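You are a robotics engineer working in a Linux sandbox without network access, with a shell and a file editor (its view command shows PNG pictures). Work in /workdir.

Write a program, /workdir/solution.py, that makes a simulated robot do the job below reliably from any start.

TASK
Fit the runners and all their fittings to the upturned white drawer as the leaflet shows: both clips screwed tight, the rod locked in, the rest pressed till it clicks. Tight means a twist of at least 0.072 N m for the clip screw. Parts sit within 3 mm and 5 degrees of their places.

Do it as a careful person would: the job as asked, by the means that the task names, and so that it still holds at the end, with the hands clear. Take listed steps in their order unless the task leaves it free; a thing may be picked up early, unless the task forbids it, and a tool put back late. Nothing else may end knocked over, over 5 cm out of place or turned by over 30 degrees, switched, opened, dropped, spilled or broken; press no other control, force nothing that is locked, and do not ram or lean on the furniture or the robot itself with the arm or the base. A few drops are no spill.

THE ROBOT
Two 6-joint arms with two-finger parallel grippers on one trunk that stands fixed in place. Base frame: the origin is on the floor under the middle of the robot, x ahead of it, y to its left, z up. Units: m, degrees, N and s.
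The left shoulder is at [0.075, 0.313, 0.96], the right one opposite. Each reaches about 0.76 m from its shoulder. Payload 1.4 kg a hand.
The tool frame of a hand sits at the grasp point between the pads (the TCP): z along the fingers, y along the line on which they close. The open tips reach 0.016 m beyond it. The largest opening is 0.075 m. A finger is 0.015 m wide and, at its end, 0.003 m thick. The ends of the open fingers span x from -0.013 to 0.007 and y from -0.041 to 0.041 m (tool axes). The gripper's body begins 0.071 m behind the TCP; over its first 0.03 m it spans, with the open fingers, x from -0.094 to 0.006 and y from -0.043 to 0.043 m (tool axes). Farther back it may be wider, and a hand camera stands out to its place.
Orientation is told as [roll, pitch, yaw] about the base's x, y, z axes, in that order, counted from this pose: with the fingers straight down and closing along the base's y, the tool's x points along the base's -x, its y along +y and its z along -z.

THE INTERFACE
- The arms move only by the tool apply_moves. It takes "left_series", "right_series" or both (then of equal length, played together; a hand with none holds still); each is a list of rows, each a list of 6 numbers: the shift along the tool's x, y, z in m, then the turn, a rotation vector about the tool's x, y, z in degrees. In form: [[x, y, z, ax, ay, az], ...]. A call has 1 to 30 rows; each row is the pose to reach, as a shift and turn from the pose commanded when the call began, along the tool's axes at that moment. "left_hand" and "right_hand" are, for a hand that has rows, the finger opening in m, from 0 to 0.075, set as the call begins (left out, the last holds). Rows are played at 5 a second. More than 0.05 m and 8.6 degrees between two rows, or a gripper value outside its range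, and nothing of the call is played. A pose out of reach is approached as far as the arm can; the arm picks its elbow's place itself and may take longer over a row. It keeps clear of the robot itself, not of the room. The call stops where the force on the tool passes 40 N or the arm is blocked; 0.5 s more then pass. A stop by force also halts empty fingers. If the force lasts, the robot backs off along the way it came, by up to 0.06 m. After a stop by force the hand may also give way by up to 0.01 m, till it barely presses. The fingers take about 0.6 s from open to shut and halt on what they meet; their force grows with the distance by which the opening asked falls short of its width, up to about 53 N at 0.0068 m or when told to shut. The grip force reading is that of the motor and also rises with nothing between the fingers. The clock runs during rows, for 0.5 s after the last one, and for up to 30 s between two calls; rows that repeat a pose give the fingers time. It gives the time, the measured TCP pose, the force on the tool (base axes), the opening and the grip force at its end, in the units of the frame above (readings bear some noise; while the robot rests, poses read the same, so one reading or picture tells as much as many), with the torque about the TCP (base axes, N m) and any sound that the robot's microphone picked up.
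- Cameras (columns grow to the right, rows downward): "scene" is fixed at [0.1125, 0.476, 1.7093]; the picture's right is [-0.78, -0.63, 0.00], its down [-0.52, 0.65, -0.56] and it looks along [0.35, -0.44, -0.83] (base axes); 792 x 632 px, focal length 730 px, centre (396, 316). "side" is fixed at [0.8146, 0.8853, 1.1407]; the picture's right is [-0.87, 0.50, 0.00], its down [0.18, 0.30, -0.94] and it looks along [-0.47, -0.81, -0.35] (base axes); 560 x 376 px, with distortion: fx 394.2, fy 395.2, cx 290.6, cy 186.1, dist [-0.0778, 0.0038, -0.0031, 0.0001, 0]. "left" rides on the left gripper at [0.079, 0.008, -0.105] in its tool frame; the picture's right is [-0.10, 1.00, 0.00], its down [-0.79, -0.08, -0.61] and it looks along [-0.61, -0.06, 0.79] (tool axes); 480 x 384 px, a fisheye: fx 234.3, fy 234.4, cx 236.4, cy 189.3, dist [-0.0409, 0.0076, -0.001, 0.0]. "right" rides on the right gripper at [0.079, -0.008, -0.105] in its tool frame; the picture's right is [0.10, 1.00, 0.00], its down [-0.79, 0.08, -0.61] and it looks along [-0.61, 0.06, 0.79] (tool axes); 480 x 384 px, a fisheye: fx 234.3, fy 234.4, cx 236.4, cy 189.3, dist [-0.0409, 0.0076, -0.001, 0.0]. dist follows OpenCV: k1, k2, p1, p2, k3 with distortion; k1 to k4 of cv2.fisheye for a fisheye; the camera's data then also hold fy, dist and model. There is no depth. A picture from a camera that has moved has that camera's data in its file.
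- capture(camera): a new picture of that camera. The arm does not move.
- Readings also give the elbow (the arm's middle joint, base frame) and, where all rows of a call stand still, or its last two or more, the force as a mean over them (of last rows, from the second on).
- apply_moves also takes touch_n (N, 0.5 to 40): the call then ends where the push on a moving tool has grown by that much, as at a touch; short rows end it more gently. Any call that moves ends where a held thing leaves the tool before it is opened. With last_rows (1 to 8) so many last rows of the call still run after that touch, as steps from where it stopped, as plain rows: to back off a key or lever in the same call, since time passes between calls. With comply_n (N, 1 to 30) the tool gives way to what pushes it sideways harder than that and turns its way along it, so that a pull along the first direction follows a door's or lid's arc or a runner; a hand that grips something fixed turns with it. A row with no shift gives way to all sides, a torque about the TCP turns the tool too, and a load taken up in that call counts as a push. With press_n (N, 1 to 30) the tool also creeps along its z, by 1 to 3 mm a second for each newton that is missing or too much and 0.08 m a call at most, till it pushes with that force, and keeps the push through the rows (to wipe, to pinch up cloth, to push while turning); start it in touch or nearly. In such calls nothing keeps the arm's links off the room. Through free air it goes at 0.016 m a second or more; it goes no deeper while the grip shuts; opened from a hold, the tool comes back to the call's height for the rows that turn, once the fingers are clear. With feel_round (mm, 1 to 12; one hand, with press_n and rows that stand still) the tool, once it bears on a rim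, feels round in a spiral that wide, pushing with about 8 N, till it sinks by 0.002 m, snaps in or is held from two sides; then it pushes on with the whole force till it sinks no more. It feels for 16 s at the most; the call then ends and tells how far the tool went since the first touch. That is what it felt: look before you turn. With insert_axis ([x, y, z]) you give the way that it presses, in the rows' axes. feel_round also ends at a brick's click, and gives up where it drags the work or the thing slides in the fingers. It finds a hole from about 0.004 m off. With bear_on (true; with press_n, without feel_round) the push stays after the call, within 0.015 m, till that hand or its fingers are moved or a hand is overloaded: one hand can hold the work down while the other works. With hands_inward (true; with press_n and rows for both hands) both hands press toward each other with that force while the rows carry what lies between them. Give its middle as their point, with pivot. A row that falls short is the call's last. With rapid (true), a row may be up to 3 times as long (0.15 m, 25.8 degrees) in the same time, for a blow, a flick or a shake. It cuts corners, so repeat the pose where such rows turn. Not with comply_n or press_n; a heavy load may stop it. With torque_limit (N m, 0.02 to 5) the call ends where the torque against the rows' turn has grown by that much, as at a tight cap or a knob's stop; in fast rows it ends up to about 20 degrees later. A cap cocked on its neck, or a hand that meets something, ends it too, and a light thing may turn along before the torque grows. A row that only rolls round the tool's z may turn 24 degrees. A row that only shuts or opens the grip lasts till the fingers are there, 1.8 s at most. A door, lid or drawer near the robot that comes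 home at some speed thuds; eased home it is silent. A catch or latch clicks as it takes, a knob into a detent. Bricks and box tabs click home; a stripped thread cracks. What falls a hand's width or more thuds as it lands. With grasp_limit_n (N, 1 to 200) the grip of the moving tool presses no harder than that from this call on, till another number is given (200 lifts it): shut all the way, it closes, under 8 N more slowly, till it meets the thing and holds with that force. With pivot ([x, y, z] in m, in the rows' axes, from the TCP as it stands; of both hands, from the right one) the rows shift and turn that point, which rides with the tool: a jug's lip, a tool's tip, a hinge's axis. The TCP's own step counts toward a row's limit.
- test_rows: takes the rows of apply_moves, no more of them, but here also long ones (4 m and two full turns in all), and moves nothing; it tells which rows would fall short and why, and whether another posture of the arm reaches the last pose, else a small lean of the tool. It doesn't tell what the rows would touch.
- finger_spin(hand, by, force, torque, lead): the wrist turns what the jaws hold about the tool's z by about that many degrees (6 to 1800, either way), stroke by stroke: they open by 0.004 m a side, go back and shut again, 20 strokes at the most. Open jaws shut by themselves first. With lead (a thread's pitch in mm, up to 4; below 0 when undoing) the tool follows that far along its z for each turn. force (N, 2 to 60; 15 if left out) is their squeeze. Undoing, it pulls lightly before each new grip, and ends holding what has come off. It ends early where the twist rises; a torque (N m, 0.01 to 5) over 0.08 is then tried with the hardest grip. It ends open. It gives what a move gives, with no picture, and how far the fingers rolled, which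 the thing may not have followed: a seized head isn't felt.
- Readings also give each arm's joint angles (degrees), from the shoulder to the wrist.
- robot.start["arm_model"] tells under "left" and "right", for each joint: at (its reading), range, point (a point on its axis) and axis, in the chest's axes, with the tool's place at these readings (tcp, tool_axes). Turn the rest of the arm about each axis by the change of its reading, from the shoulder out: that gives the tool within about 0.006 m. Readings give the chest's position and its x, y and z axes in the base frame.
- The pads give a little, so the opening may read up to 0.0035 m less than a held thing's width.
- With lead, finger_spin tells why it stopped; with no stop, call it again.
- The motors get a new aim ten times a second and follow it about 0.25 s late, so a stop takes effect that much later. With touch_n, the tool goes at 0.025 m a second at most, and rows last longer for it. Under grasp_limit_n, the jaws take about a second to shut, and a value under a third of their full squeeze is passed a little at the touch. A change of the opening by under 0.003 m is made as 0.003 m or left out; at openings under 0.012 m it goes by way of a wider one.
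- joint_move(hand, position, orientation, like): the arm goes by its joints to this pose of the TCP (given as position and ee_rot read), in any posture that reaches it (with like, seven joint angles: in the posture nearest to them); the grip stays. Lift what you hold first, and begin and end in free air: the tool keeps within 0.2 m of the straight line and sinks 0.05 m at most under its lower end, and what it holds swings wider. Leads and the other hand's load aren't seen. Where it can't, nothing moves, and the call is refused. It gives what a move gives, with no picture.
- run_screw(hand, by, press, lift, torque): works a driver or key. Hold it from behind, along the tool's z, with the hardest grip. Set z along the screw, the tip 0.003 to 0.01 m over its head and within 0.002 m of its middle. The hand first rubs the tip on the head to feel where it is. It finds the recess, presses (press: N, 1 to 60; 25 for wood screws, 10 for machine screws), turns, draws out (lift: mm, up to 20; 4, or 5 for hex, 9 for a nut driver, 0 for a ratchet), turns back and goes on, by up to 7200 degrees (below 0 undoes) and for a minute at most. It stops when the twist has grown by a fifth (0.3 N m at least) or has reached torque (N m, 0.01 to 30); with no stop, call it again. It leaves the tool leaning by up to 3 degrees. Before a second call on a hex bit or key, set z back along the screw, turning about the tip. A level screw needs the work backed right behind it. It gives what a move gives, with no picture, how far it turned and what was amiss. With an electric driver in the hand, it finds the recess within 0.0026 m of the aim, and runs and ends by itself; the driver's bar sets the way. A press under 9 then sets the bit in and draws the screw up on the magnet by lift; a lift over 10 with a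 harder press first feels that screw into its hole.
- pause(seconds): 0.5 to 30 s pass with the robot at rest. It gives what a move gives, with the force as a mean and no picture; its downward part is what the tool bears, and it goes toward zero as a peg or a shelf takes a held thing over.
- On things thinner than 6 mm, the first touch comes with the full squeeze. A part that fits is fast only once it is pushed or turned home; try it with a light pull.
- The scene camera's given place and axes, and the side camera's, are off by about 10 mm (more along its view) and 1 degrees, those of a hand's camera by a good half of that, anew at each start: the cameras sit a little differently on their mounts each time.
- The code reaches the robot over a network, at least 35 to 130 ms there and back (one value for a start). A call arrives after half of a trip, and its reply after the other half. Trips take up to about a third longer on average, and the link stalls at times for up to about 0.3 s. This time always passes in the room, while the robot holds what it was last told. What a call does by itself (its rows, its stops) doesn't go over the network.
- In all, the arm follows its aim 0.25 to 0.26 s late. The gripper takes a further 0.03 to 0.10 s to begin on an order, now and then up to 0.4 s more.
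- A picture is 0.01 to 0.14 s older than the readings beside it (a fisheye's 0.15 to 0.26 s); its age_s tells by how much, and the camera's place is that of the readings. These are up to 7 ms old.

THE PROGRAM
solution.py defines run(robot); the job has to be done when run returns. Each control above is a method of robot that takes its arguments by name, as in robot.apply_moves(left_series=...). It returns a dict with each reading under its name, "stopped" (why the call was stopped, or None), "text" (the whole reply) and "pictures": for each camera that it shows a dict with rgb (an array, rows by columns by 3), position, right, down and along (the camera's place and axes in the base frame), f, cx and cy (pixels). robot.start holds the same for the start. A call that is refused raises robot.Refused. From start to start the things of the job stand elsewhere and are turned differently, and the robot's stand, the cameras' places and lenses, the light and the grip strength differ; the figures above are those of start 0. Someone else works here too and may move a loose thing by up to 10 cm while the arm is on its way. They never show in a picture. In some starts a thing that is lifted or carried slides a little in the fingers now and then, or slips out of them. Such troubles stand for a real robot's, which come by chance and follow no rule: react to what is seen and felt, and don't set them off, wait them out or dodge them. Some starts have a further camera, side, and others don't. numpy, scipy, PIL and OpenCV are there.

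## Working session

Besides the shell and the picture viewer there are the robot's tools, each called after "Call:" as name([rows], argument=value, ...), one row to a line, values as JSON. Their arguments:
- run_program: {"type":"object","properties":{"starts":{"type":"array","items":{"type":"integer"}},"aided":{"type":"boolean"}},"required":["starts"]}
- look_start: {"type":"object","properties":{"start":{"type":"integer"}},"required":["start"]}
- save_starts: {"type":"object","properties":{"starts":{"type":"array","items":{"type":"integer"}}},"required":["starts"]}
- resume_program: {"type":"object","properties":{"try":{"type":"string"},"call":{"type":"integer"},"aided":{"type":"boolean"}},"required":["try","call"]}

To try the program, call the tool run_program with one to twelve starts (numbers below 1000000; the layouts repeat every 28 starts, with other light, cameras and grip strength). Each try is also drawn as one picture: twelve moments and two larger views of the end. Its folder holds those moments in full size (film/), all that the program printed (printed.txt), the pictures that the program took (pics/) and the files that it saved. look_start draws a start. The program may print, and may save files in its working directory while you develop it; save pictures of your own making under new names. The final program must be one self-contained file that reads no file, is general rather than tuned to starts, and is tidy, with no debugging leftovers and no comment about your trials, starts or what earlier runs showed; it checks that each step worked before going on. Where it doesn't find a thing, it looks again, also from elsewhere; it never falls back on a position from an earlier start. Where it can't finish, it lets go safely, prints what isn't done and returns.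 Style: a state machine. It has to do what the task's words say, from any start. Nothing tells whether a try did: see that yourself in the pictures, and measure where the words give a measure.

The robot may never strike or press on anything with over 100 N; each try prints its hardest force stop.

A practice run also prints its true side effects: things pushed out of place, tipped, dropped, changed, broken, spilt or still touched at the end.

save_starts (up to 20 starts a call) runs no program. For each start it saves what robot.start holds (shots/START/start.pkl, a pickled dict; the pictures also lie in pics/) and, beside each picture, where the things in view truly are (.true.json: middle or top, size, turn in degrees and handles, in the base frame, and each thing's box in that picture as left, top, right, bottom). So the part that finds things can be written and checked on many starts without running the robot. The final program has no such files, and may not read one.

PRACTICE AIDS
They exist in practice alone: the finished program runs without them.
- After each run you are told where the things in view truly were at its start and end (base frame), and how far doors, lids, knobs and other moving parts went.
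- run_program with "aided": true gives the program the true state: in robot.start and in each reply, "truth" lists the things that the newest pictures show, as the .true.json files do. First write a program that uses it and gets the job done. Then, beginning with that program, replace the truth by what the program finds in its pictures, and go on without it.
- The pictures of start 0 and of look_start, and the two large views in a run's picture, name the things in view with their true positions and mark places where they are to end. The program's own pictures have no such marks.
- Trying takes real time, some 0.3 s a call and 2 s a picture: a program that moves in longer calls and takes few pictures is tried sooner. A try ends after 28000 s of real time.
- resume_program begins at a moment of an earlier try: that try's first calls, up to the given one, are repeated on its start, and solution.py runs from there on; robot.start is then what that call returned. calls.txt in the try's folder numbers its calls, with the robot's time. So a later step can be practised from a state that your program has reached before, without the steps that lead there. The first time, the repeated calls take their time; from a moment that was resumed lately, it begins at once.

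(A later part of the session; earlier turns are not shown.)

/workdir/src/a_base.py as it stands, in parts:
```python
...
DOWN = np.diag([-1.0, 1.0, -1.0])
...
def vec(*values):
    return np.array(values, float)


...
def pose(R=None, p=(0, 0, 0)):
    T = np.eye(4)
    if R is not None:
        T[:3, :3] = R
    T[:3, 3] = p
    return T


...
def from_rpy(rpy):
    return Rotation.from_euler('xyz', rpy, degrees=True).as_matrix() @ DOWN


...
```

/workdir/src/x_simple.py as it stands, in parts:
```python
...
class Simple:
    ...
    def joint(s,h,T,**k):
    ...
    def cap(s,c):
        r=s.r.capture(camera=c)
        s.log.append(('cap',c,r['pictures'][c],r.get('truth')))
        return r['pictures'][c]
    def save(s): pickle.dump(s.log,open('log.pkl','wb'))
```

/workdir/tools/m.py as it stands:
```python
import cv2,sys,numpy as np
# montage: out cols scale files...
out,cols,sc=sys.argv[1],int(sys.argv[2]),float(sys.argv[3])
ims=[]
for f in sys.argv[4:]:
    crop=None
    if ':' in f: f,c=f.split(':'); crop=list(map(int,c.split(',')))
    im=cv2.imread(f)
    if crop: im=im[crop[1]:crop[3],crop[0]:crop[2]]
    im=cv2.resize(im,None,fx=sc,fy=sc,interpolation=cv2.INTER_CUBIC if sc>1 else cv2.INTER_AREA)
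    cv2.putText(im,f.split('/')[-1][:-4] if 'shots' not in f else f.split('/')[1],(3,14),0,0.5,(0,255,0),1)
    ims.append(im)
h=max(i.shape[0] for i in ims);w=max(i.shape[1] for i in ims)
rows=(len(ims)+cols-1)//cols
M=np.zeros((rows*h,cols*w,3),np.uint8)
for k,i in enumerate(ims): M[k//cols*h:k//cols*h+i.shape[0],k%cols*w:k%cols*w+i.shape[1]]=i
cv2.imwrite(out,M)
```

Call:
run_program(starts=[15,20], aided=true)

```text
start 15: the program ran to its end; ended at 84 s after 87 calls; force stops 0; side effects: none; picture: runs/005_start15/film.png
truly, at the start (base frame, m): left locking clip middle [0.238, 0.27, 0.741], turned -90.0 degrees; right locking clip middle [0.238, -0.3, 0.741], turned -90.0 degrees; pinion rod middle [0.353, 0.38, 0.756], turned 0.0 degrees; clip screw middle [0.218, 0.33, 0.739], turned -90.0 degrees; release lever middle [0.322, 0.27, 0.743], turned -90.0 degrees; height wheel middle [0.278, 0.431, 0.731], turned -2.0 degrees; left runner middle [0.561, 0.352, 0.733], turned -178.0 degrees; end buffer middle [0.328, 0.33, 0.741], turned -90.0 degrees; soft close damper middle [0.419, 0.26, 0.743], turned -90.0 degrees; white rod bearing middle [0.393, 0.315, 0.746], turned -90.0 degrees; rod lock middle [0.458, 0.315, 0.74], turned -90.0 degrees; clip screw middle [0.218, -0.36, 0.739], turned -90.0 degrees; release lever middle [0.322, -0.3, 0.743], turned -90.0 degrees; height wheel middle [0.273, -0.36, 0.739], turned -90.0 degrees; right runner middle [0.353, -0.227, 0.754], turned -90.0 degrees; end buffer middle [0.374, -0.457, 0.728], turned 48.0 degrees
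truly, at the end (base frame, m): left locking clip middle [0.238, 0.27, 0.741], turned -90.0 degrees; right locking clip middle [0.238, -0.3, 0.741], turned -90.0 degrees; pinion rod middle [0.353, 0.38, 0.756], turned 0.0 degrees; clip screw middle [0.218, 0.33, 0.739], turned -90.0 degrees; release lever middle [0.322, 0.27, 0.743], turned -90.0 degrees; height wheel middle [0.278, 0.431, 0.731], turned -2.0 degrees; left runner middle [0.561, 0.352, 0.733], turned -178.0 degrees; end buffer middle [0.328, 0.33, 0.741], turned -90.0 degrees; soft close damper middle [0.419, 0.26, 0.743], turned -90.0 degrees; white rod bearing middle [0.393, 0.315, 0.746], turned -90.0 degrees; rod lock middle [0.458, 0.315, 0.74], turned -90.0 degrees; release lever middle [0.322, -0.3, 0.743], turned -90.0 degrees; height wheel middle [0.273, -0.36, 0.739], turned -90.0 degrees; right runner middle [0.353, -0.227, 0.754], turned -90.0 degrees; end buffer middle [0.374, -0.457, 0.728], turned 48.0 degrees; soft close damper middle [0.549, -0.295, 0.728], turned -39.0 degrees
unreachable left [0.523  0.0745 0.862 ] -10.98209527786748
unreachable left [ 0.353  -0.0155  0.932 ] -12.958483575371389
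unreachable right [ 0.353  -0.0155  0.932 ] -3.595479464803301
unreachable right [ 0.623  -0.1655  0.872 ] -67.38079517443956
unreachable right [ 0.663  -0.1655  0.902 ] -78.45727833330994
unreachable right [ 0.663  -0.2655  0.902 ] -42.20109109450464
unreachable right [ 0.603  -0.2655  0.832 ] -60.602532121223035
unreachable right [ 0.693  -0.1655  0.952 ] -138.231551856274
unreachable right [ 0.693  -0.2655  0.952 ] -102.08707466995662

start 20: the program ran to its end; ended at 88 s after 87 calls; force stops 0; side effects: none; picture: runs/005_start20/film.png
truly, at the start (base frame, m): left locking clip middle [0.238, 0.27, 0.741], turned -90.0 degrees; right locking clip middle [0.534, -0.32, 0.738], turned 95.0 degrees; pinion rod middle [0.353, 0.38, 0.756], turned 0.0 degrees; clip screw middle [0.392, 0.471, 0.723], turned -154.0 degrees; release lever middle [0.314, 0.433, 0.727], turned -85.0 degrees; height wheel middle [0.273, 0.33, 0.739], turned -90.0 degrees; left runner middle [0.353, 0.197, 0.754], turned -90.0 degrees; end buffer middle [0.414, 0.433, 0.728], turned 51.0 degrees; soft close damper middle [0.419, 0.26, 0.743], turned -90.0 degrees; white rod bearing middle [0.546, 0.177, 0.731], turned -80.0 degrees; rod lock middle [0.458, 0.315, 0.74], turned -90.0 degrees; clip screw middle [0.218, -0.36, 0.739], turned -90.0 degrees; release lever middle [0.322, -0.3, 0.743], turned -90.0 degrees; height wheel middle [0.273, -0.36, 0.739], turned -90.0 degrees; right runner middle [0.353, -0.227, 0.754], turned -90.0 degrees; end buffer middle [0.328, -0.36, 0.741], turned -90.0 degrees
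truly, at the end (base frame, m): left locking clip middle [0.238, 0.27, 0.741], turned -90.0 degrees; right locking clip middle [0.534, -0.32, 0.738], turned 95.0 degrees; pinion rod middle [0.353, 0.38, 0.756], turned 0.0 degrees; clip screw middle [0.392, 0.471, 0.723], turned -154.0 degrees; release lever middle [0.314, 0.433, 0.727], turned -85.0 degrees; height wheel middle [0.273, 0.33, 0.739], turned -90.0 degrees; left runner middle [0.353, 0.197, 0.754], turned -90.0 degrees; end buffer middle [0.414, 0.433, 0.728], turned 51.0 degrees; soft close damper middle [0.419, 0.26, 0.743], turned -90.0 degrees; white rod bearing middle [0.546, 0.177, 0.731], turned -80.0 degrees; rod lock middle [0.458, 0.315, 0.74], turned -90.0 degrees; clip screw middle [0.218, -0.36, 0.739], turned -90.0 degrees; release lever middle [0.322, -0.3, 0.743], turned -90.0 degrees; height wheel middle [0.273, -0.36, 0.739], turned -90.0 degrees; right runner middle [0.353, -0.227, 0.754], turned -90.0 degrees; end buffer middle [0.328, -0.36, 0.741], turned -90.0 degrees
unreachable left [0.523  0.0745 0.862 ] -10.98209527786748
unreachable left [ 0.353  -0.0155  0.932 ] -12.958483575371389
unreachable right [ 0.353  -0.0155  0.932 ] -3.595479464803301
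unreachable right [ 0.623  -0.1655  0.872 ] -67.38079517443956
unreachable right [ 0.663  -0.1655  0.902 ] -78.45727833330994
unreachable right [ 0.663  -0.2655  0.902 ] -42.20109109450464
unreachable right [ 0.603  -0.2655  0.832 ] -60.602532121223035
unreachable right [ 0.693  -0.1655  0.952 ] -138.231551856274
unreachable right [ 0.693  -0.2655  0.952 ] -102.08707466995662
```

```bash
cd /workdir; ls runs; ls -l --time-style=full-iso runs/*start20/pics | sed -n '2p;$p';ls -l --time-style=full-iso runs/005*/pics | sed -n '2p;$p'; ls runs/005*/pics/*.png | wc -l; df -h /workdir
```

```text
003_start15
004_start0
005_start15
005_start20
-rw-r--r-- 1 agent agent    269 1970-01-01 00:00:00.000000000 +0000 000_left.json
-rw-r--r-- 1 agent agent 277738 1970-01-01 00:00:00.000000000 +0000 099_right.png
total 11296
-rw-r--r-- 1 agent agent 277738 1970-01-01 00:00:00.000000000 +0000 099_right.png
90
Filesystem      Size  Used Avail Use% Mounted on
/dev/vda        252G  1.6G   80G   2% /
```

```bash
cd /workdir; ls runs/005_start15/pics/*.png | xargs -n1 basename | tr '\n' ' '; python3 tools/m.py v/a.png 4 1 $(ls runs/005_start15/pics/*left.png | sed -n '2,17p')
```

```text
000_left.png 000_right.png 000_scene.png 000_side.png 005_left.png 007_left.png 009_left.png 011_left.png 013_left.png 016_left.png 018_left.png 020_left.png 023_left.png 025_left.png 028_left.png 030_left.png 032_left.png 034_left.png 037_left.png 039_left.png 041_left.png 044_left.png 046_left.png 048_left.png 052_right.png 054_right.png 056_right.png 059_right.png 061_right.png 063_right.png 066_right.png 068_right.png 070_right.png 073_right.png 075_right.png 077_right.png 079_right.png 082_right.png 084_right.png 086_right.png 089_right.png 091_right.png 093_right.png 096_right.png 098_right.png 
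```

View /workdir/v/a.png

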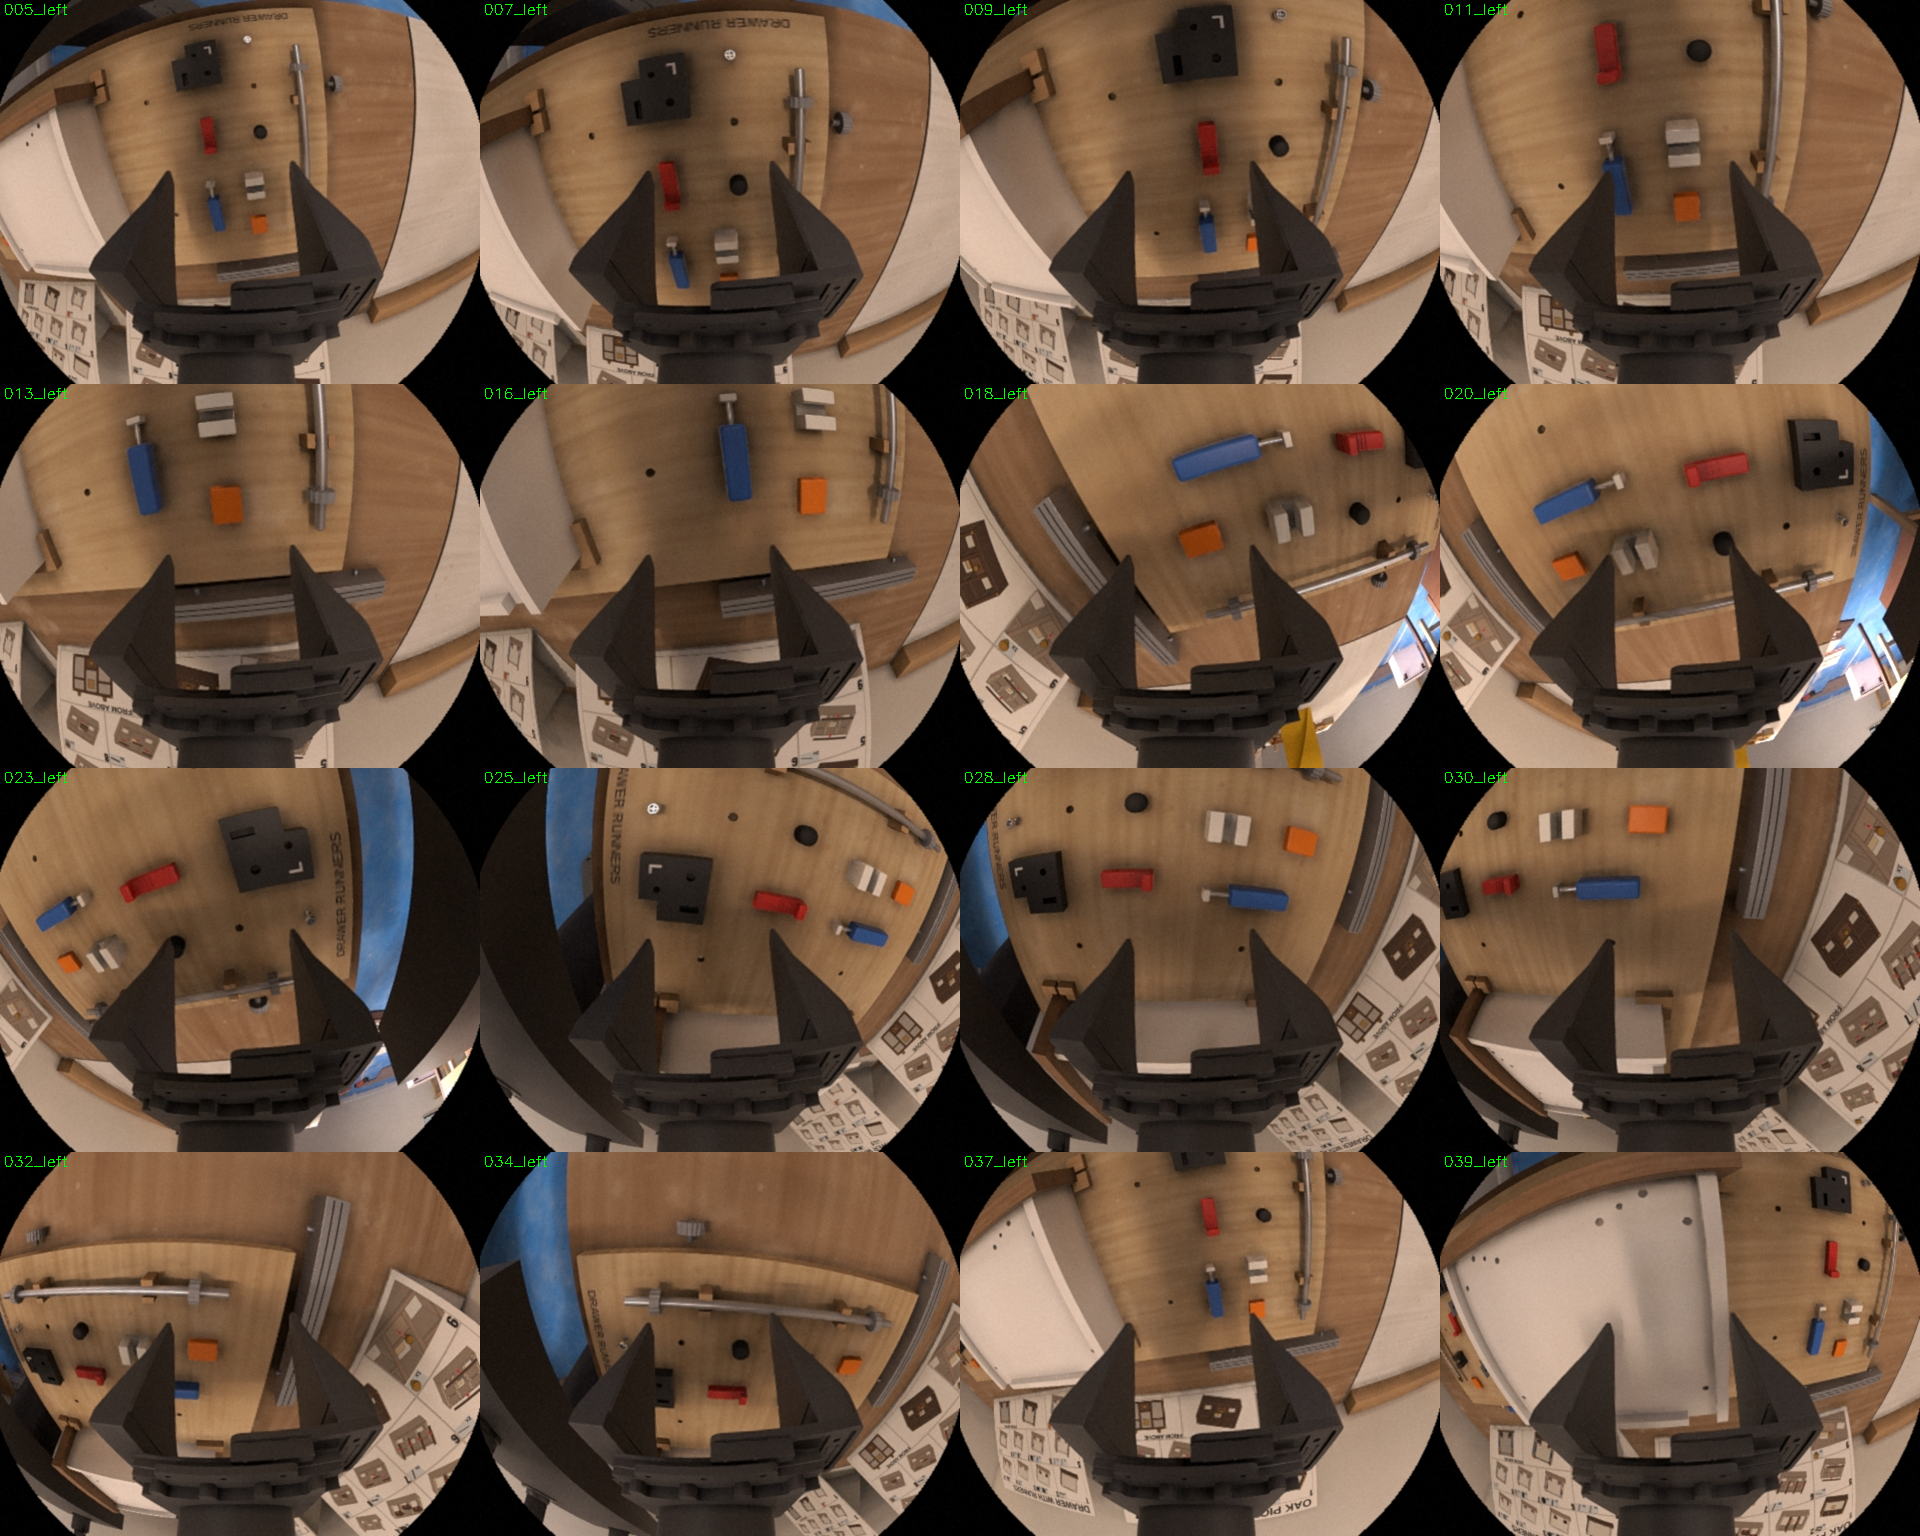

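```bash
cd /workdir; cat > src/x_survey2.py <<'E'
def run(robot):
    S=Simple(robot)
    rod=[t for t in robot.start['truth'] if t['name']=='pinion rod'][0]['centre']
    c=vec(rod[0],rod[1]-0.3955,0.732)
    h='right'
    S.joint('left',pose(DOWN,[0.25,0.45,0.95]))
    S.joint(h,pose(DOWN,[0.35,-0.3,0.95]))
    for (x,y,z,pi) in [(0.25,-0.2,0.16,-35),(0.30,-0.14,0.17,-40),(0.30,-0.22,0.17,-40),(0.30,-0.3,0.17,-40),(0.33,-0.3,0.24,-55),(0.33,-0.22,0.24,-55),(0.33,-0.14,0.24,-55),(0.27,-0.2,0.16,-45),(0.27,-0.2,0.11,-45),(0.27,-0.3,0.11,-45),(0.27,-0.35,0.11,-45)]:
        if S.joint(h,pose(from_rpy([0,pi,0]),c+vec(x,y,z))) is not None: S.cap(h)
    S.cap('scene');S.cap('side')
    S.save()
E
cat src/a_base.py src/x_simple.py src/x_survey2.py > solution.py;  python3 tools/m.py v/a.png 3 1.3 $(ls runs/005_start20/pics/*left.png | sed -n '3,4p;7,7p;9,9p;11,15p')
```

```text
(no output)
```

Call:
run_program(starts=[20], aided=true)

```text
start 20: the program ran to its end; ended at 20 s after 26 calls; force stops 0; side effects: none; picture: runs/006_start20/film.png
truly, at the start (base frame, m): left locking clip middle [0.238, 0.27, 0.741], turned -90.0 degrees; right locking clip middle [0.534, -0.32, 0.738], turned 95.0 degrees; pinion rod middle [0.353, 0.38, 0.756], turned 0.0 degrees; clip screw middle [0.392, 0.471, 0.723], turned -154.0 degrees; release lever middle [0.314, 0.433, 0.727], turned -85.0 degrees; height wheel middle [0.273, 0.33, 0.739], turned -90.0 degrees; left runner middle [0.353, 0.197, 0.754], turned -90.0 degrees; end buffer middle [0.414, 0.433, 0.728], turned 51.0 degrees; soft close damper middle [0.419, 0.26, 0.743], turned -90.0 degrees; white rod bearing middle [0.546, 0.177, 0.731], turned -80.0 degrees; rod lock middle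 [0.458, 0.315, 0.74], turned -90.0 degrees; clip screw middle [0.218, -0.36, 0.739], turned -90.0 degrees; release lever middle [0.322, -0.3, 0.743], turned -90.0 degrees; height wheel middle [0.273, -0.36, 0.739], turned -90.0 degrees; right runner middle [0.353, -0.227, 0.754], turned -90.0 degrees; end buffer middle [0.328, -0.36, 0.741], turned -90.0 degrees
truly, at the end (base frame, m): left locking clip middle [0.238, 0.27, 0.741], turned -90.0 degrees; right locking clip middle [0.534, -0.32, 0.738], turned 95.0 degrees; pinion rod middle [0.353, 0.38, 0.756], turned 0.0 degrees; clip screw middle [0.392, 0.471, 0.723], turned -154.0 degrees; release lever middle [0.314, 0.433, 0.727], turned -85.0 degrees; height wheel middle [0.273, 0.33, 0.739], turned -90.0 degrees; left runner middle [0.353, 0.197, 0.754], turned -90.0 degrees; end buffer middle [0.414, 0.433, 0.728], turned 51.0 degrees; soft close damper middle [0.419, 0.26, 0.743], turned -90.0 degrees; white rod bearing middle [0.546, 0.177, 0.731], turned -80.0 degrees; rod lock middle [0.458, 0.315, 0.74], turned -90.0 degrees; clip screw middle [0.218, -0.36, 0.739], turned -90.0 degrees; release lever middle [0.322, -0.3, 0.743], turned -90.0 degrees; height wheel middle [0.273, -0.36, 0.739], turned -90.0 degrees; right runner middle [0.353, -0.227, 0.754], turned -90.0 degrees; end buffer middle [0.328, -0.36, 0.741], turned -90.0 degrees
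```

```bash
cd /workdir; python3 tools/m.py v/b.png 4 1 $(ls runs/006*/pics/*right.png | sed -n '2,13p'); python3 -c "
import cv2
cv2.imwrite('v/b.png',cv2.imread('v/b.png')[::-1,::-1])"
```

```text
(no output)
```

View /workdir/v/b.png

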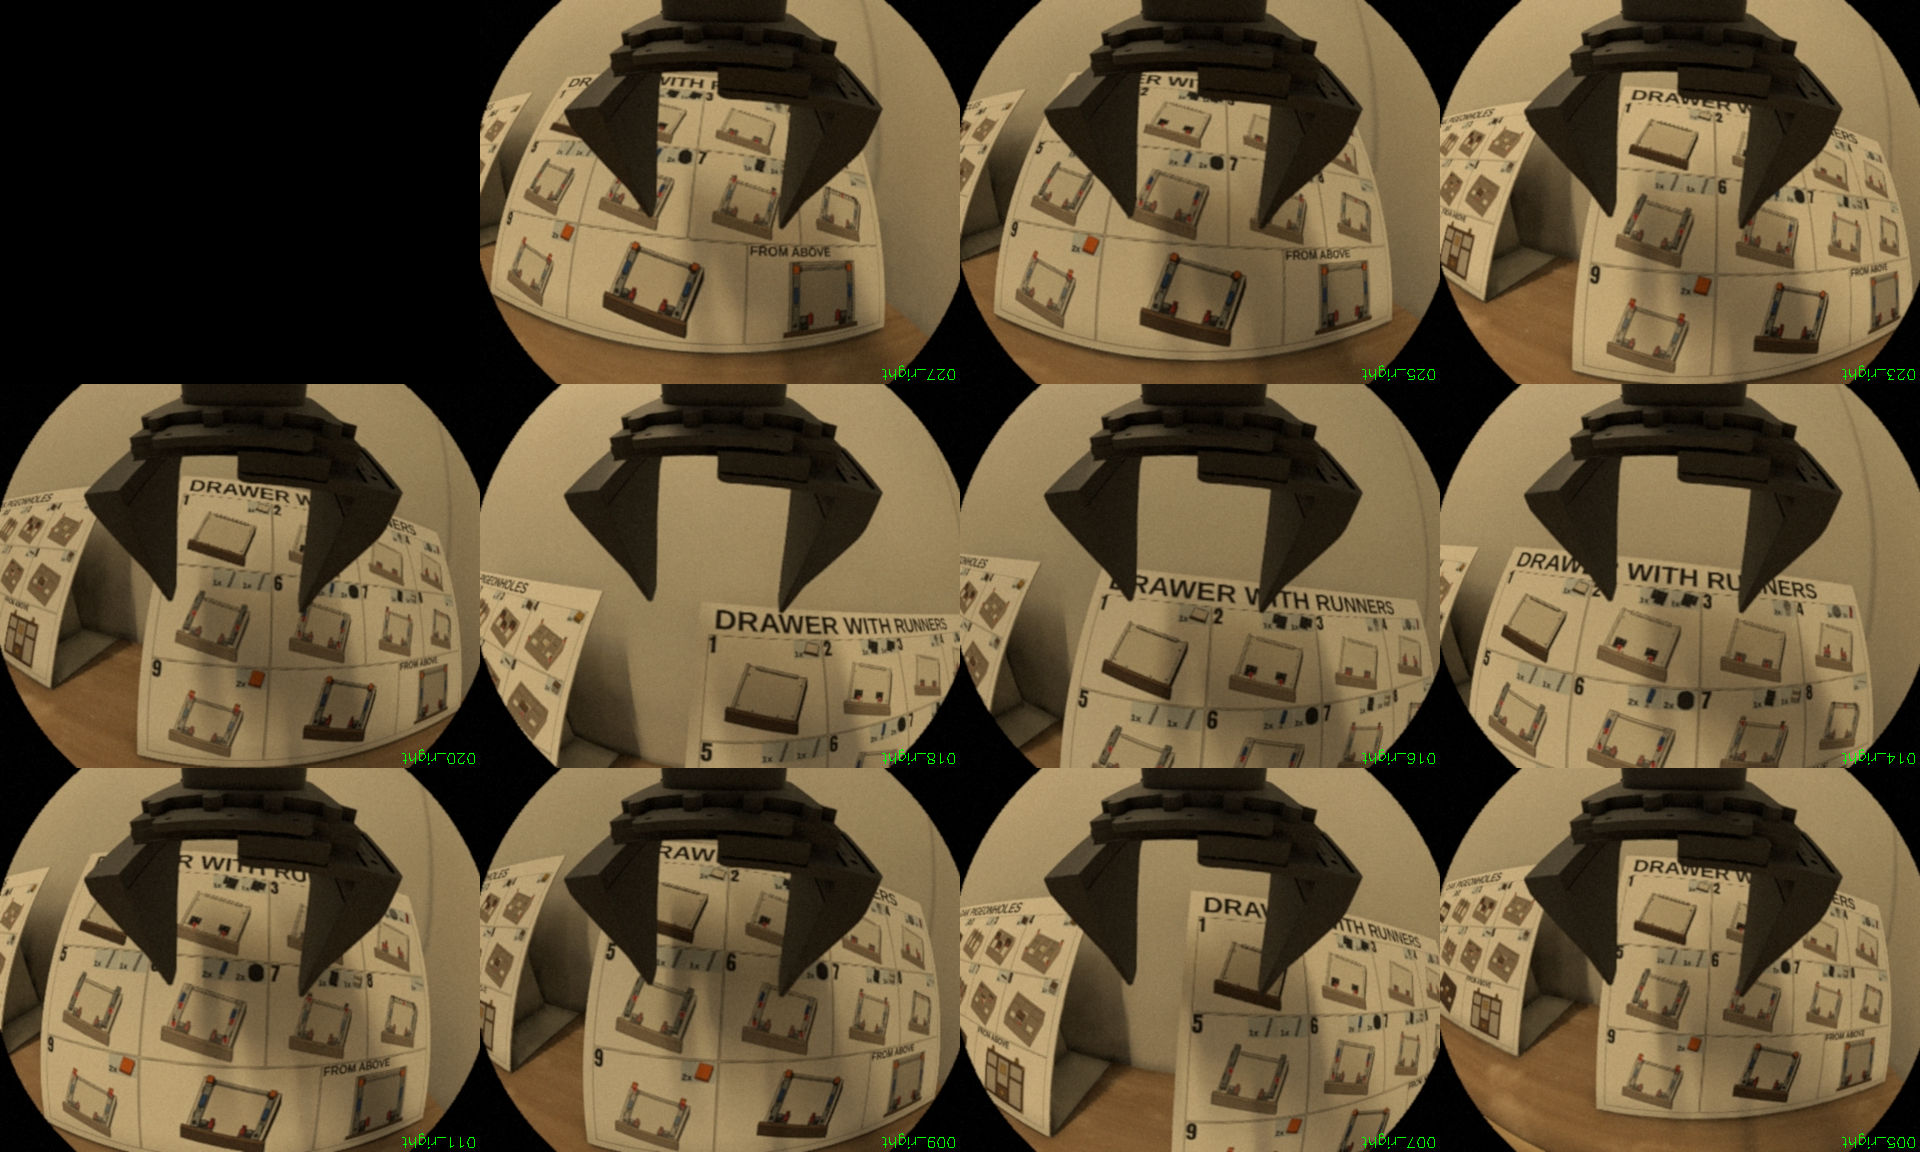

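```bash
cd /workdir; python3 - <<'E'
import json,numpy as np
c=json.load(open('shots/0/pics/000_scene.json'))
def ray(u,v): return np.array(c['right'])*(u-c['cx'])/c['f']+np.array(c['down'])*(v-c['cy'])/c['f']+np.array(c['along'])
p=np.array(c['position']);o=np.array([.503,.0555,.732])
def onz(u,v,z): d=ray(u,v);return p+d*(z-p[2])/d[2]-o
def ony(u,v,y): d=ray(u,v);return p+d*(y+o[1]-p[1])/d[1]-o
a=onz(278,281,.72);b=onz(428,148,.72);print(a,b,ony(181,122,a[1]),ony(366,-2,b[1]))
a=onz(31,460,.72);b=onz(241,280,.72);print(a,b,ony(138,121,b[1]))
print('board',onz(69,516,.732),onz(447,167,.732),onz(612,256,.732),'table',onz(670,206,.72))
E
cat > src/x_survey2.py <<'E'
def run(robot):
    S=Simple(robot)
    rod=[t for t in robot.start['truth'] if t['name']=='pinion rod'][0]['centre']
    c=vec(rod[0],rod[1]-0.3955,0.732)
    h='right'
    S.joint('left',pose(DOWN,[0.25,0.45,0.95]))
    S.joint(h,pose(DOWN,[0.35,-0.3,0.95]))
    S.joint(h,pose(from_rpy([0,-70,0]),c+vec(0.25,-0.3,0.25)),right_hand=0.075)
    for (x,z,pi,ys) in [(0.30,0.14,-80,[-0.36,-0.33,-0.3,-0.27,-0.24,-0.21,-0.18,-0.12]),(0.335,0.215,-85,[-0.12,-0.16,-0.2,-0.24,-0.28,-0.32,-0.36]),(0.37,0.29,-85,[-0.36,-0.3,-0.24,-0.18])]:
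      for y in ys:
        if S.joint(h,pose(from_rpy([0,pi,0]),c+vec(x,y,z))) is not None: S.cap(h)
    S.save()
E
cat src/a_base.py src/x_simple.py src/x_survey2.py > solution.py
```

```text
[ 0.23064398 -0.03457171 -0.012     ] [ 0.22824194 -0.45010708 -0.012     ] [ 0.37821076 -0.03457171  0.25229338] [ 0.37396994 -0.45010708  0.24617372]
[ 0.28388227  0.42231563 -0.012     ] [ 0.28102532  0.00312844 -0.012     ] [0.42958661 0.00312844 0.25179435]
board [0.16646482 0.43907636 0.        ] [ 0.16188517 -0.42119984  0.        ] [-0.18603855 -0.42589255  0.        ] table [-0.20812719 -0.60576383 -0.012     ]
```

Call:
run_program(starts=[16], aided=true)

```text
start 16: the program ran to its end; ended at 27 s after 41 calls; force stops 0; side effects: none; picture: runs/007_start16/film.png
truly, at the start (base frame, m): left locking clip middle [0.288, 0.17, 0.741], turned -90.0 degrees; right locking clip middle [0.288, -0.4, 0.741], turned -90.0 degrees; pinion rod middle [0.403, 0.28, 0.756], turned 0.0 degrees; clip screw middle [0.268, 0.23, 0.739], turned -90.0 degrees; release lever middle [0.372, 0.17, 0.743], turned -90.0 degrees; height wheel middle [0.26, 0.328, 0.731], turned -176.0 degrees; left runner middle [0.403, 0.097, 0.754], turned -90.0 degrees; end buffer middle [0.435, 0.342, 0.728], turned -160.0 degrees; soft close damper middle [0.469, 0.16, 0.743], turned -90.0 degrees; white rod bearing middle [0.443, 0.215, 0.746], turned -90.0 degrees; rod lock middle [0.508, 0.215, 0.74], turned -90.0 degrees; clip screw middle [0.268, -0.46, 0.739], turned -90.0 degrees; release lever middle [0.372, -0.4, 0.743], turned -90.0 degrees; height wheel middle [0.619, -0.39, 0.728], turned 1.0 degrees; right runner middle [0.403, -0.327, 0.754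], turned -90.0 degrees; end buffer middle [0.21, -0.474, 0.728], turned -67.0 degrees
truly, at the end (base frame, m): left locking clip middle [0.288, 0.17, 0.741], turned -90.0 degrees; right locking clip middle [0.288, -0.4, 0.741], turned -90.0 degrees; pinion rod middle [0.403, 0.28, 0.756], turned 0.0 degrees; clip screw middle [0.268, 0.23, 0.739], turned -90.0 degrees; release lever middle [0.372, 0.17, 0.743], turned -90.0 degrees; height wheel middle [0.26, 0.328, 0.731], turned -176.0 degrees; left runner middle [0.403, 0.097, 0.754], turned -90.0 degrees; end buffer middle [0.435, 0.342, 0.728], turned -160.0 degrees; soft close damper middle [0.469, 0.16, 0.743], turned -90.0 degrees; white rod bearing middle [0.443, 0.215, 0.746], turned -90.0 degrees; rod lock middle [0.508, 0.215, 0.74], turned -90.0 degrees; clip screw middle [0.268, -0.46, 0.739], turned -90.0 degrees; release lever middle [0.372, -0.4, 0.743], turned -90.0 degrees; height wheel middle [0.619, -0.39, 0.728], turned 1.0 degrees; right runner middle [0.403, -0.327, 0.754], turned -90.0 degrees; end buffer middle [0.21, -0.474, 0.728], turned -67.0 degrees
```

```bash
cd /workdir; python3 tools/m.py v/b.png 5 0.8 $(ls runs/007*/pics/*right.png | sed -n '2,21p'); python3 -c "
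import cv2
cv2.imwrite('v/b.png',cv2.imread('v/b.png')[::-1,::-1])"
```

```text
(no output)
```

View /workdir/v/b.png

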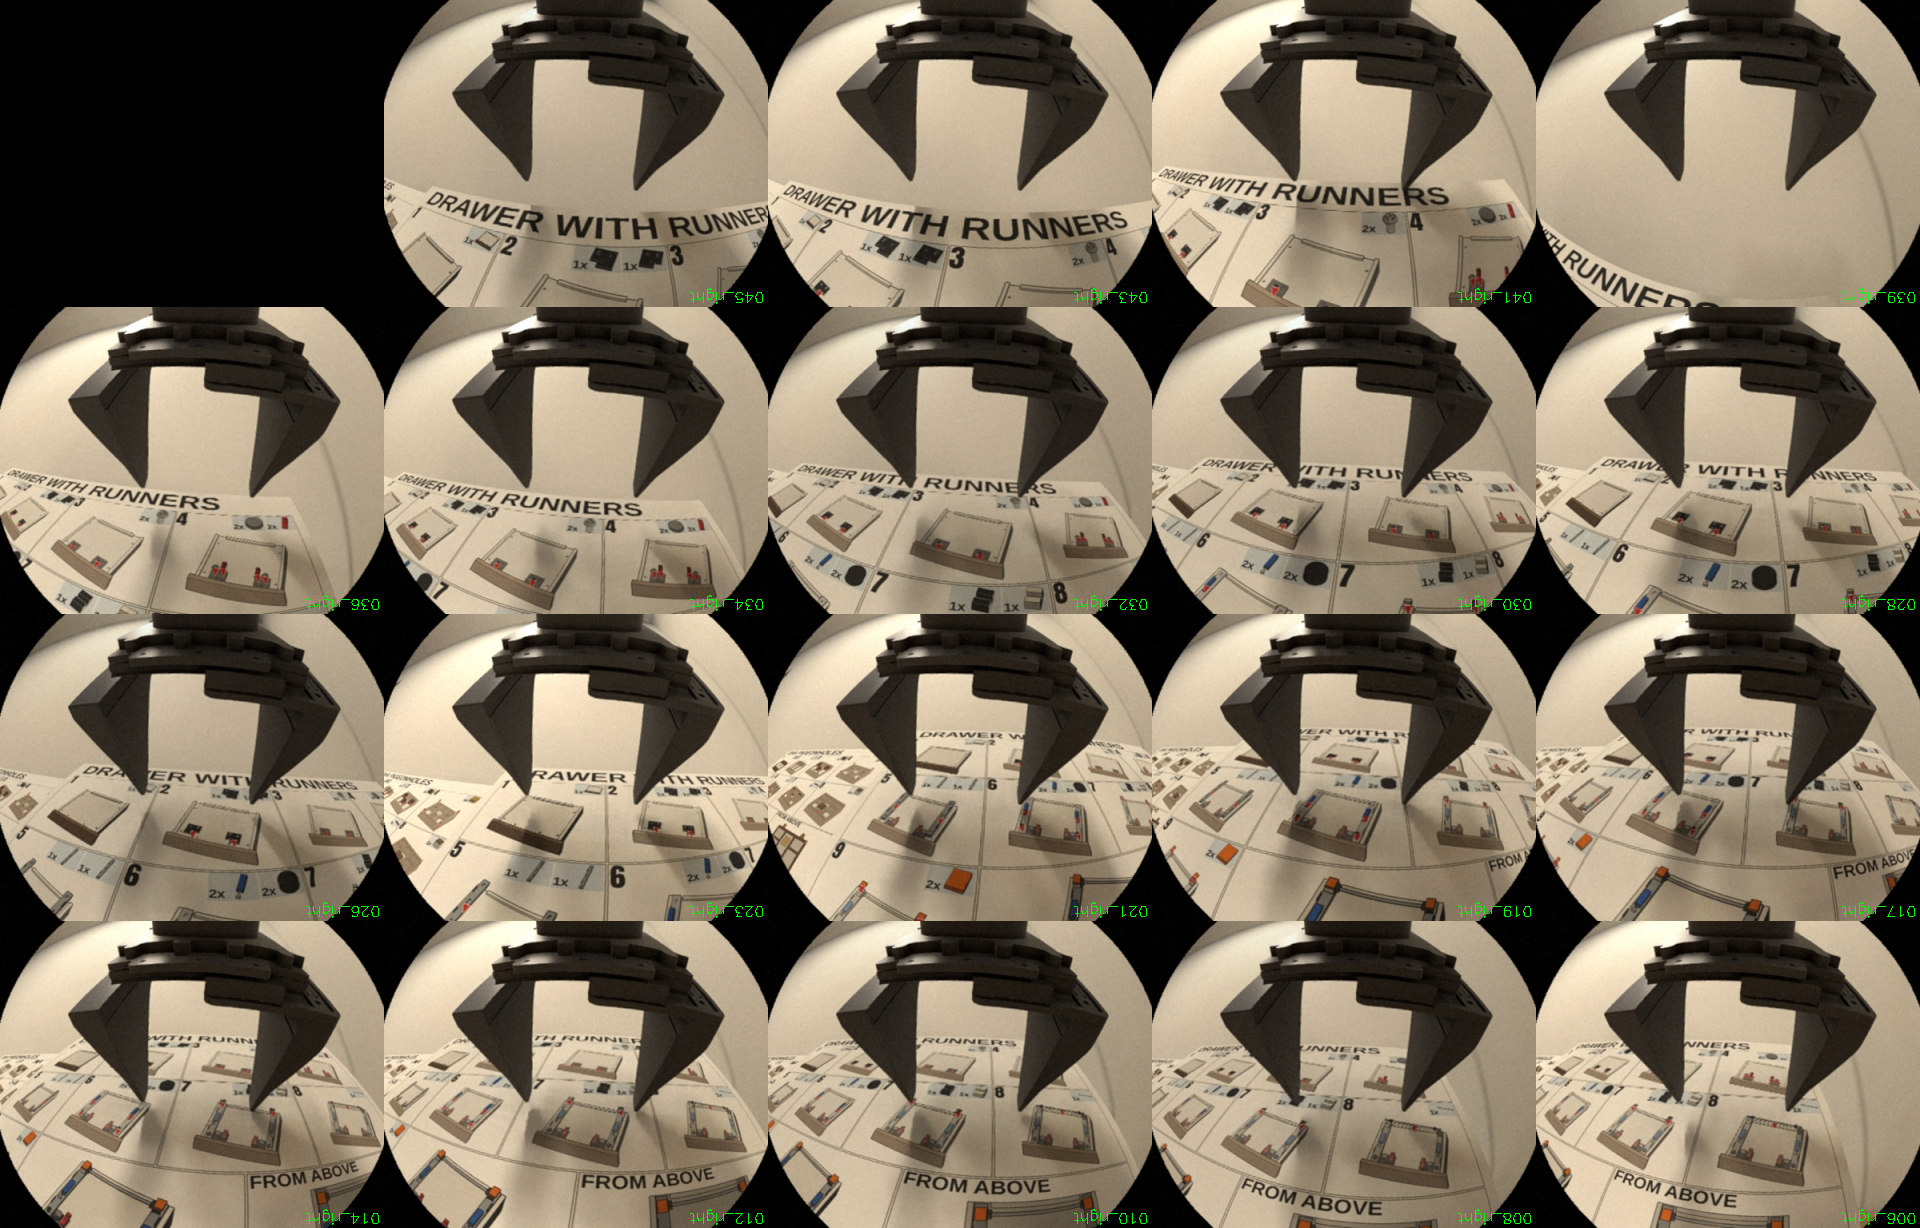

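```bash
cd /workdir; P=runs/007_start16/pics; Q=runs/006_start20/pics; python3 - <<'E'
import cv2,numpy as np
P='runs/007_start16/pics/';Q='runs/006_start20/pics/'
L=[(P+'012_right.png',255,262),(P+'014_right.png',290,275),(P+'019_right.png',215,262),(P+'036_right.png',295,325),(P+'026_right.png',262,280),(P+'006_right.png',285,285),(Q+'027_right.png',340,295),(Q+'025_right.png',232,295),(P+'014_right.png',140,334)]
o=[]
for f,x,y in L:
    im=cv2.imread(f)[::-1,::-1]; y=min(y,384-55)
    c=im[y-55:y+55,x-70:x+70].astype(float); c=np.clip(c/np.percentile(c,95,axis=(0,1))*235,0,255).astype(np.uint8)
    o.append(cv2.resize(c,None,fx=4.5,fy=4.5,interpolation=cv2.INTER_CUBIC))
cv2.imwrite('v/a.png',np.vstack([np.hstack(o[i*3:i*3+3]) for i in range(3)]))
E
```

```text
(no output)
```

View /workdir/v/a.png

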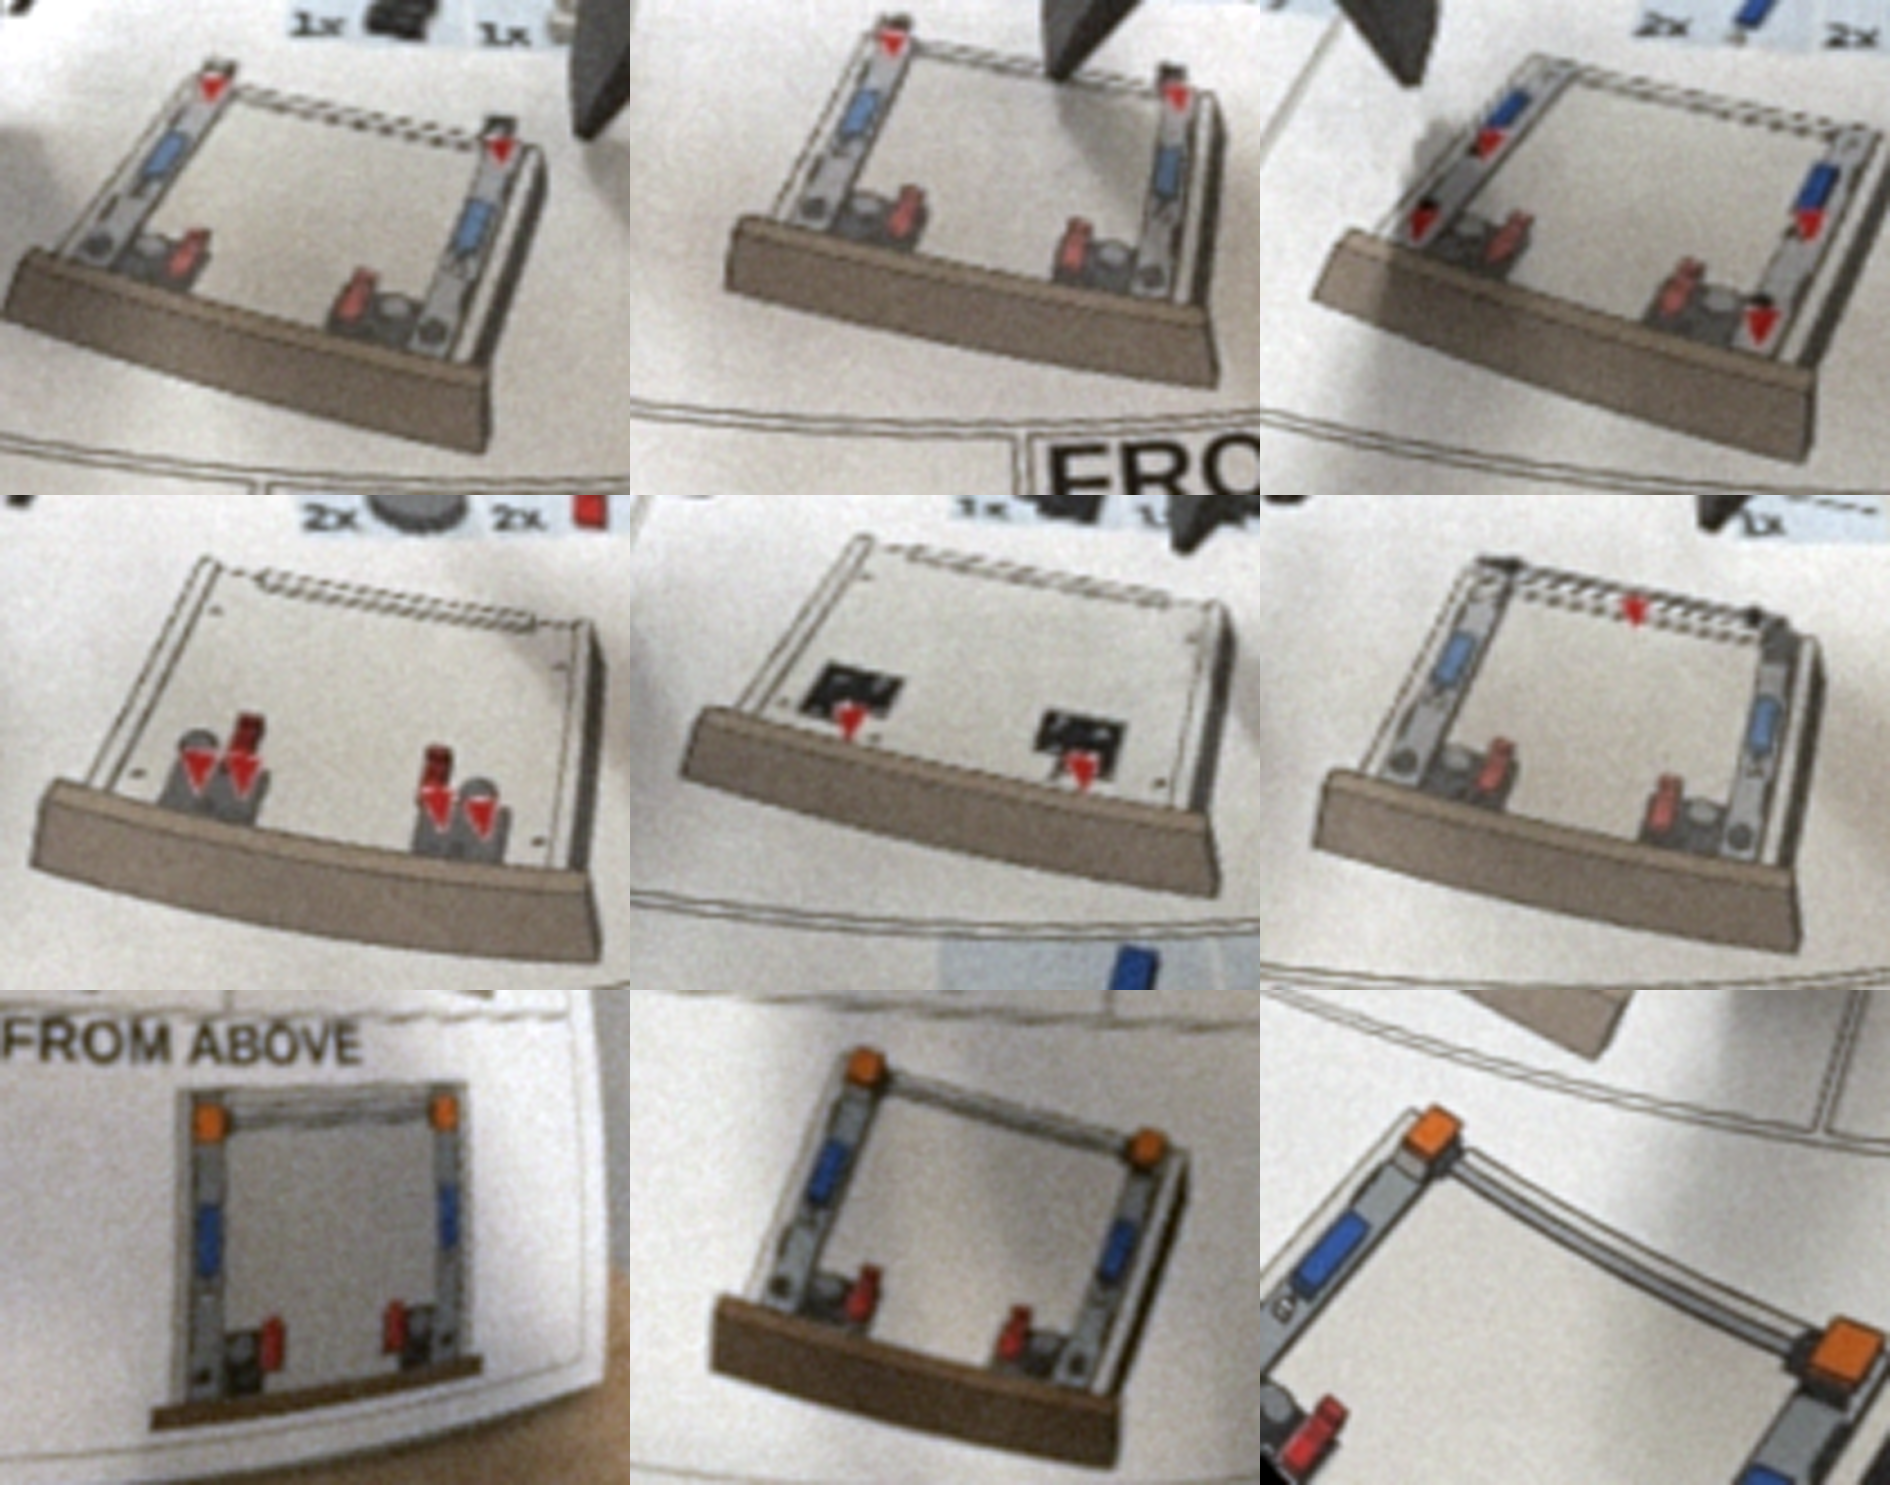

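```bash
cd /workdir
cat > tools/crops.py <<'E'
import cv2,numpy as np,sys
# out size scale cols  file:x,y ...
out,S,sc,cols=sys.argv[1],int(sys.argv[2]),float(sys.argv[3]),int(sys.argv[4])
o=[]
for a in sys.argv[5:]:
    f,c=a.split(':');x,y=map(int,c.split(','))
    im=cv2.imread(f if f.endswith('png') else f+'.png');im=cv2.copyMakeBorder(im,S,S,S,S,0)
    c=im[y+S-S//2:y+S+S//2,x+S-S//2:x+S+S//2].astype(float)
    c=(np.clip(c/np.percentile(c,98),0,1)**0.6*255).astype(np.uint8)
    o.append(cv2.resize(c,None,fx=sc,fy=sc,interpolation=cv2.INTER_CUBIC))
while len(o)%cols:o.append(o[0]*0)
cv2.imwrite(out,np.vstack([np.hstack(o[i:i+cols]) for i in range(0,len(o),cols)]))
E
python3 tools/m.py v/a.png 4 1 $(ls runs/005_start20/pics/*left.png | sed -n '5,7p;14,15p;18,18p') $(ls runs/005_start20/pics/*right.png | sed -n '3,3p;6,7p;12,14p'); P=runs/005_start15/pics; python3 tools/crops.py v/b.png 100 4 4 $P/007_left:178,90 $P/023_left:268,82 $P/025_left:195,118 $P/020_left:275,85 $P/018_left:400,57 $P/018_left:330,135 $P/030_left:120,55 $P/018_left:275,72 $P/007_left:250,55 $P/023_left:310,148 $P/007_left:340,115 $P/013_left:318,105
```

```text
(no output)
```

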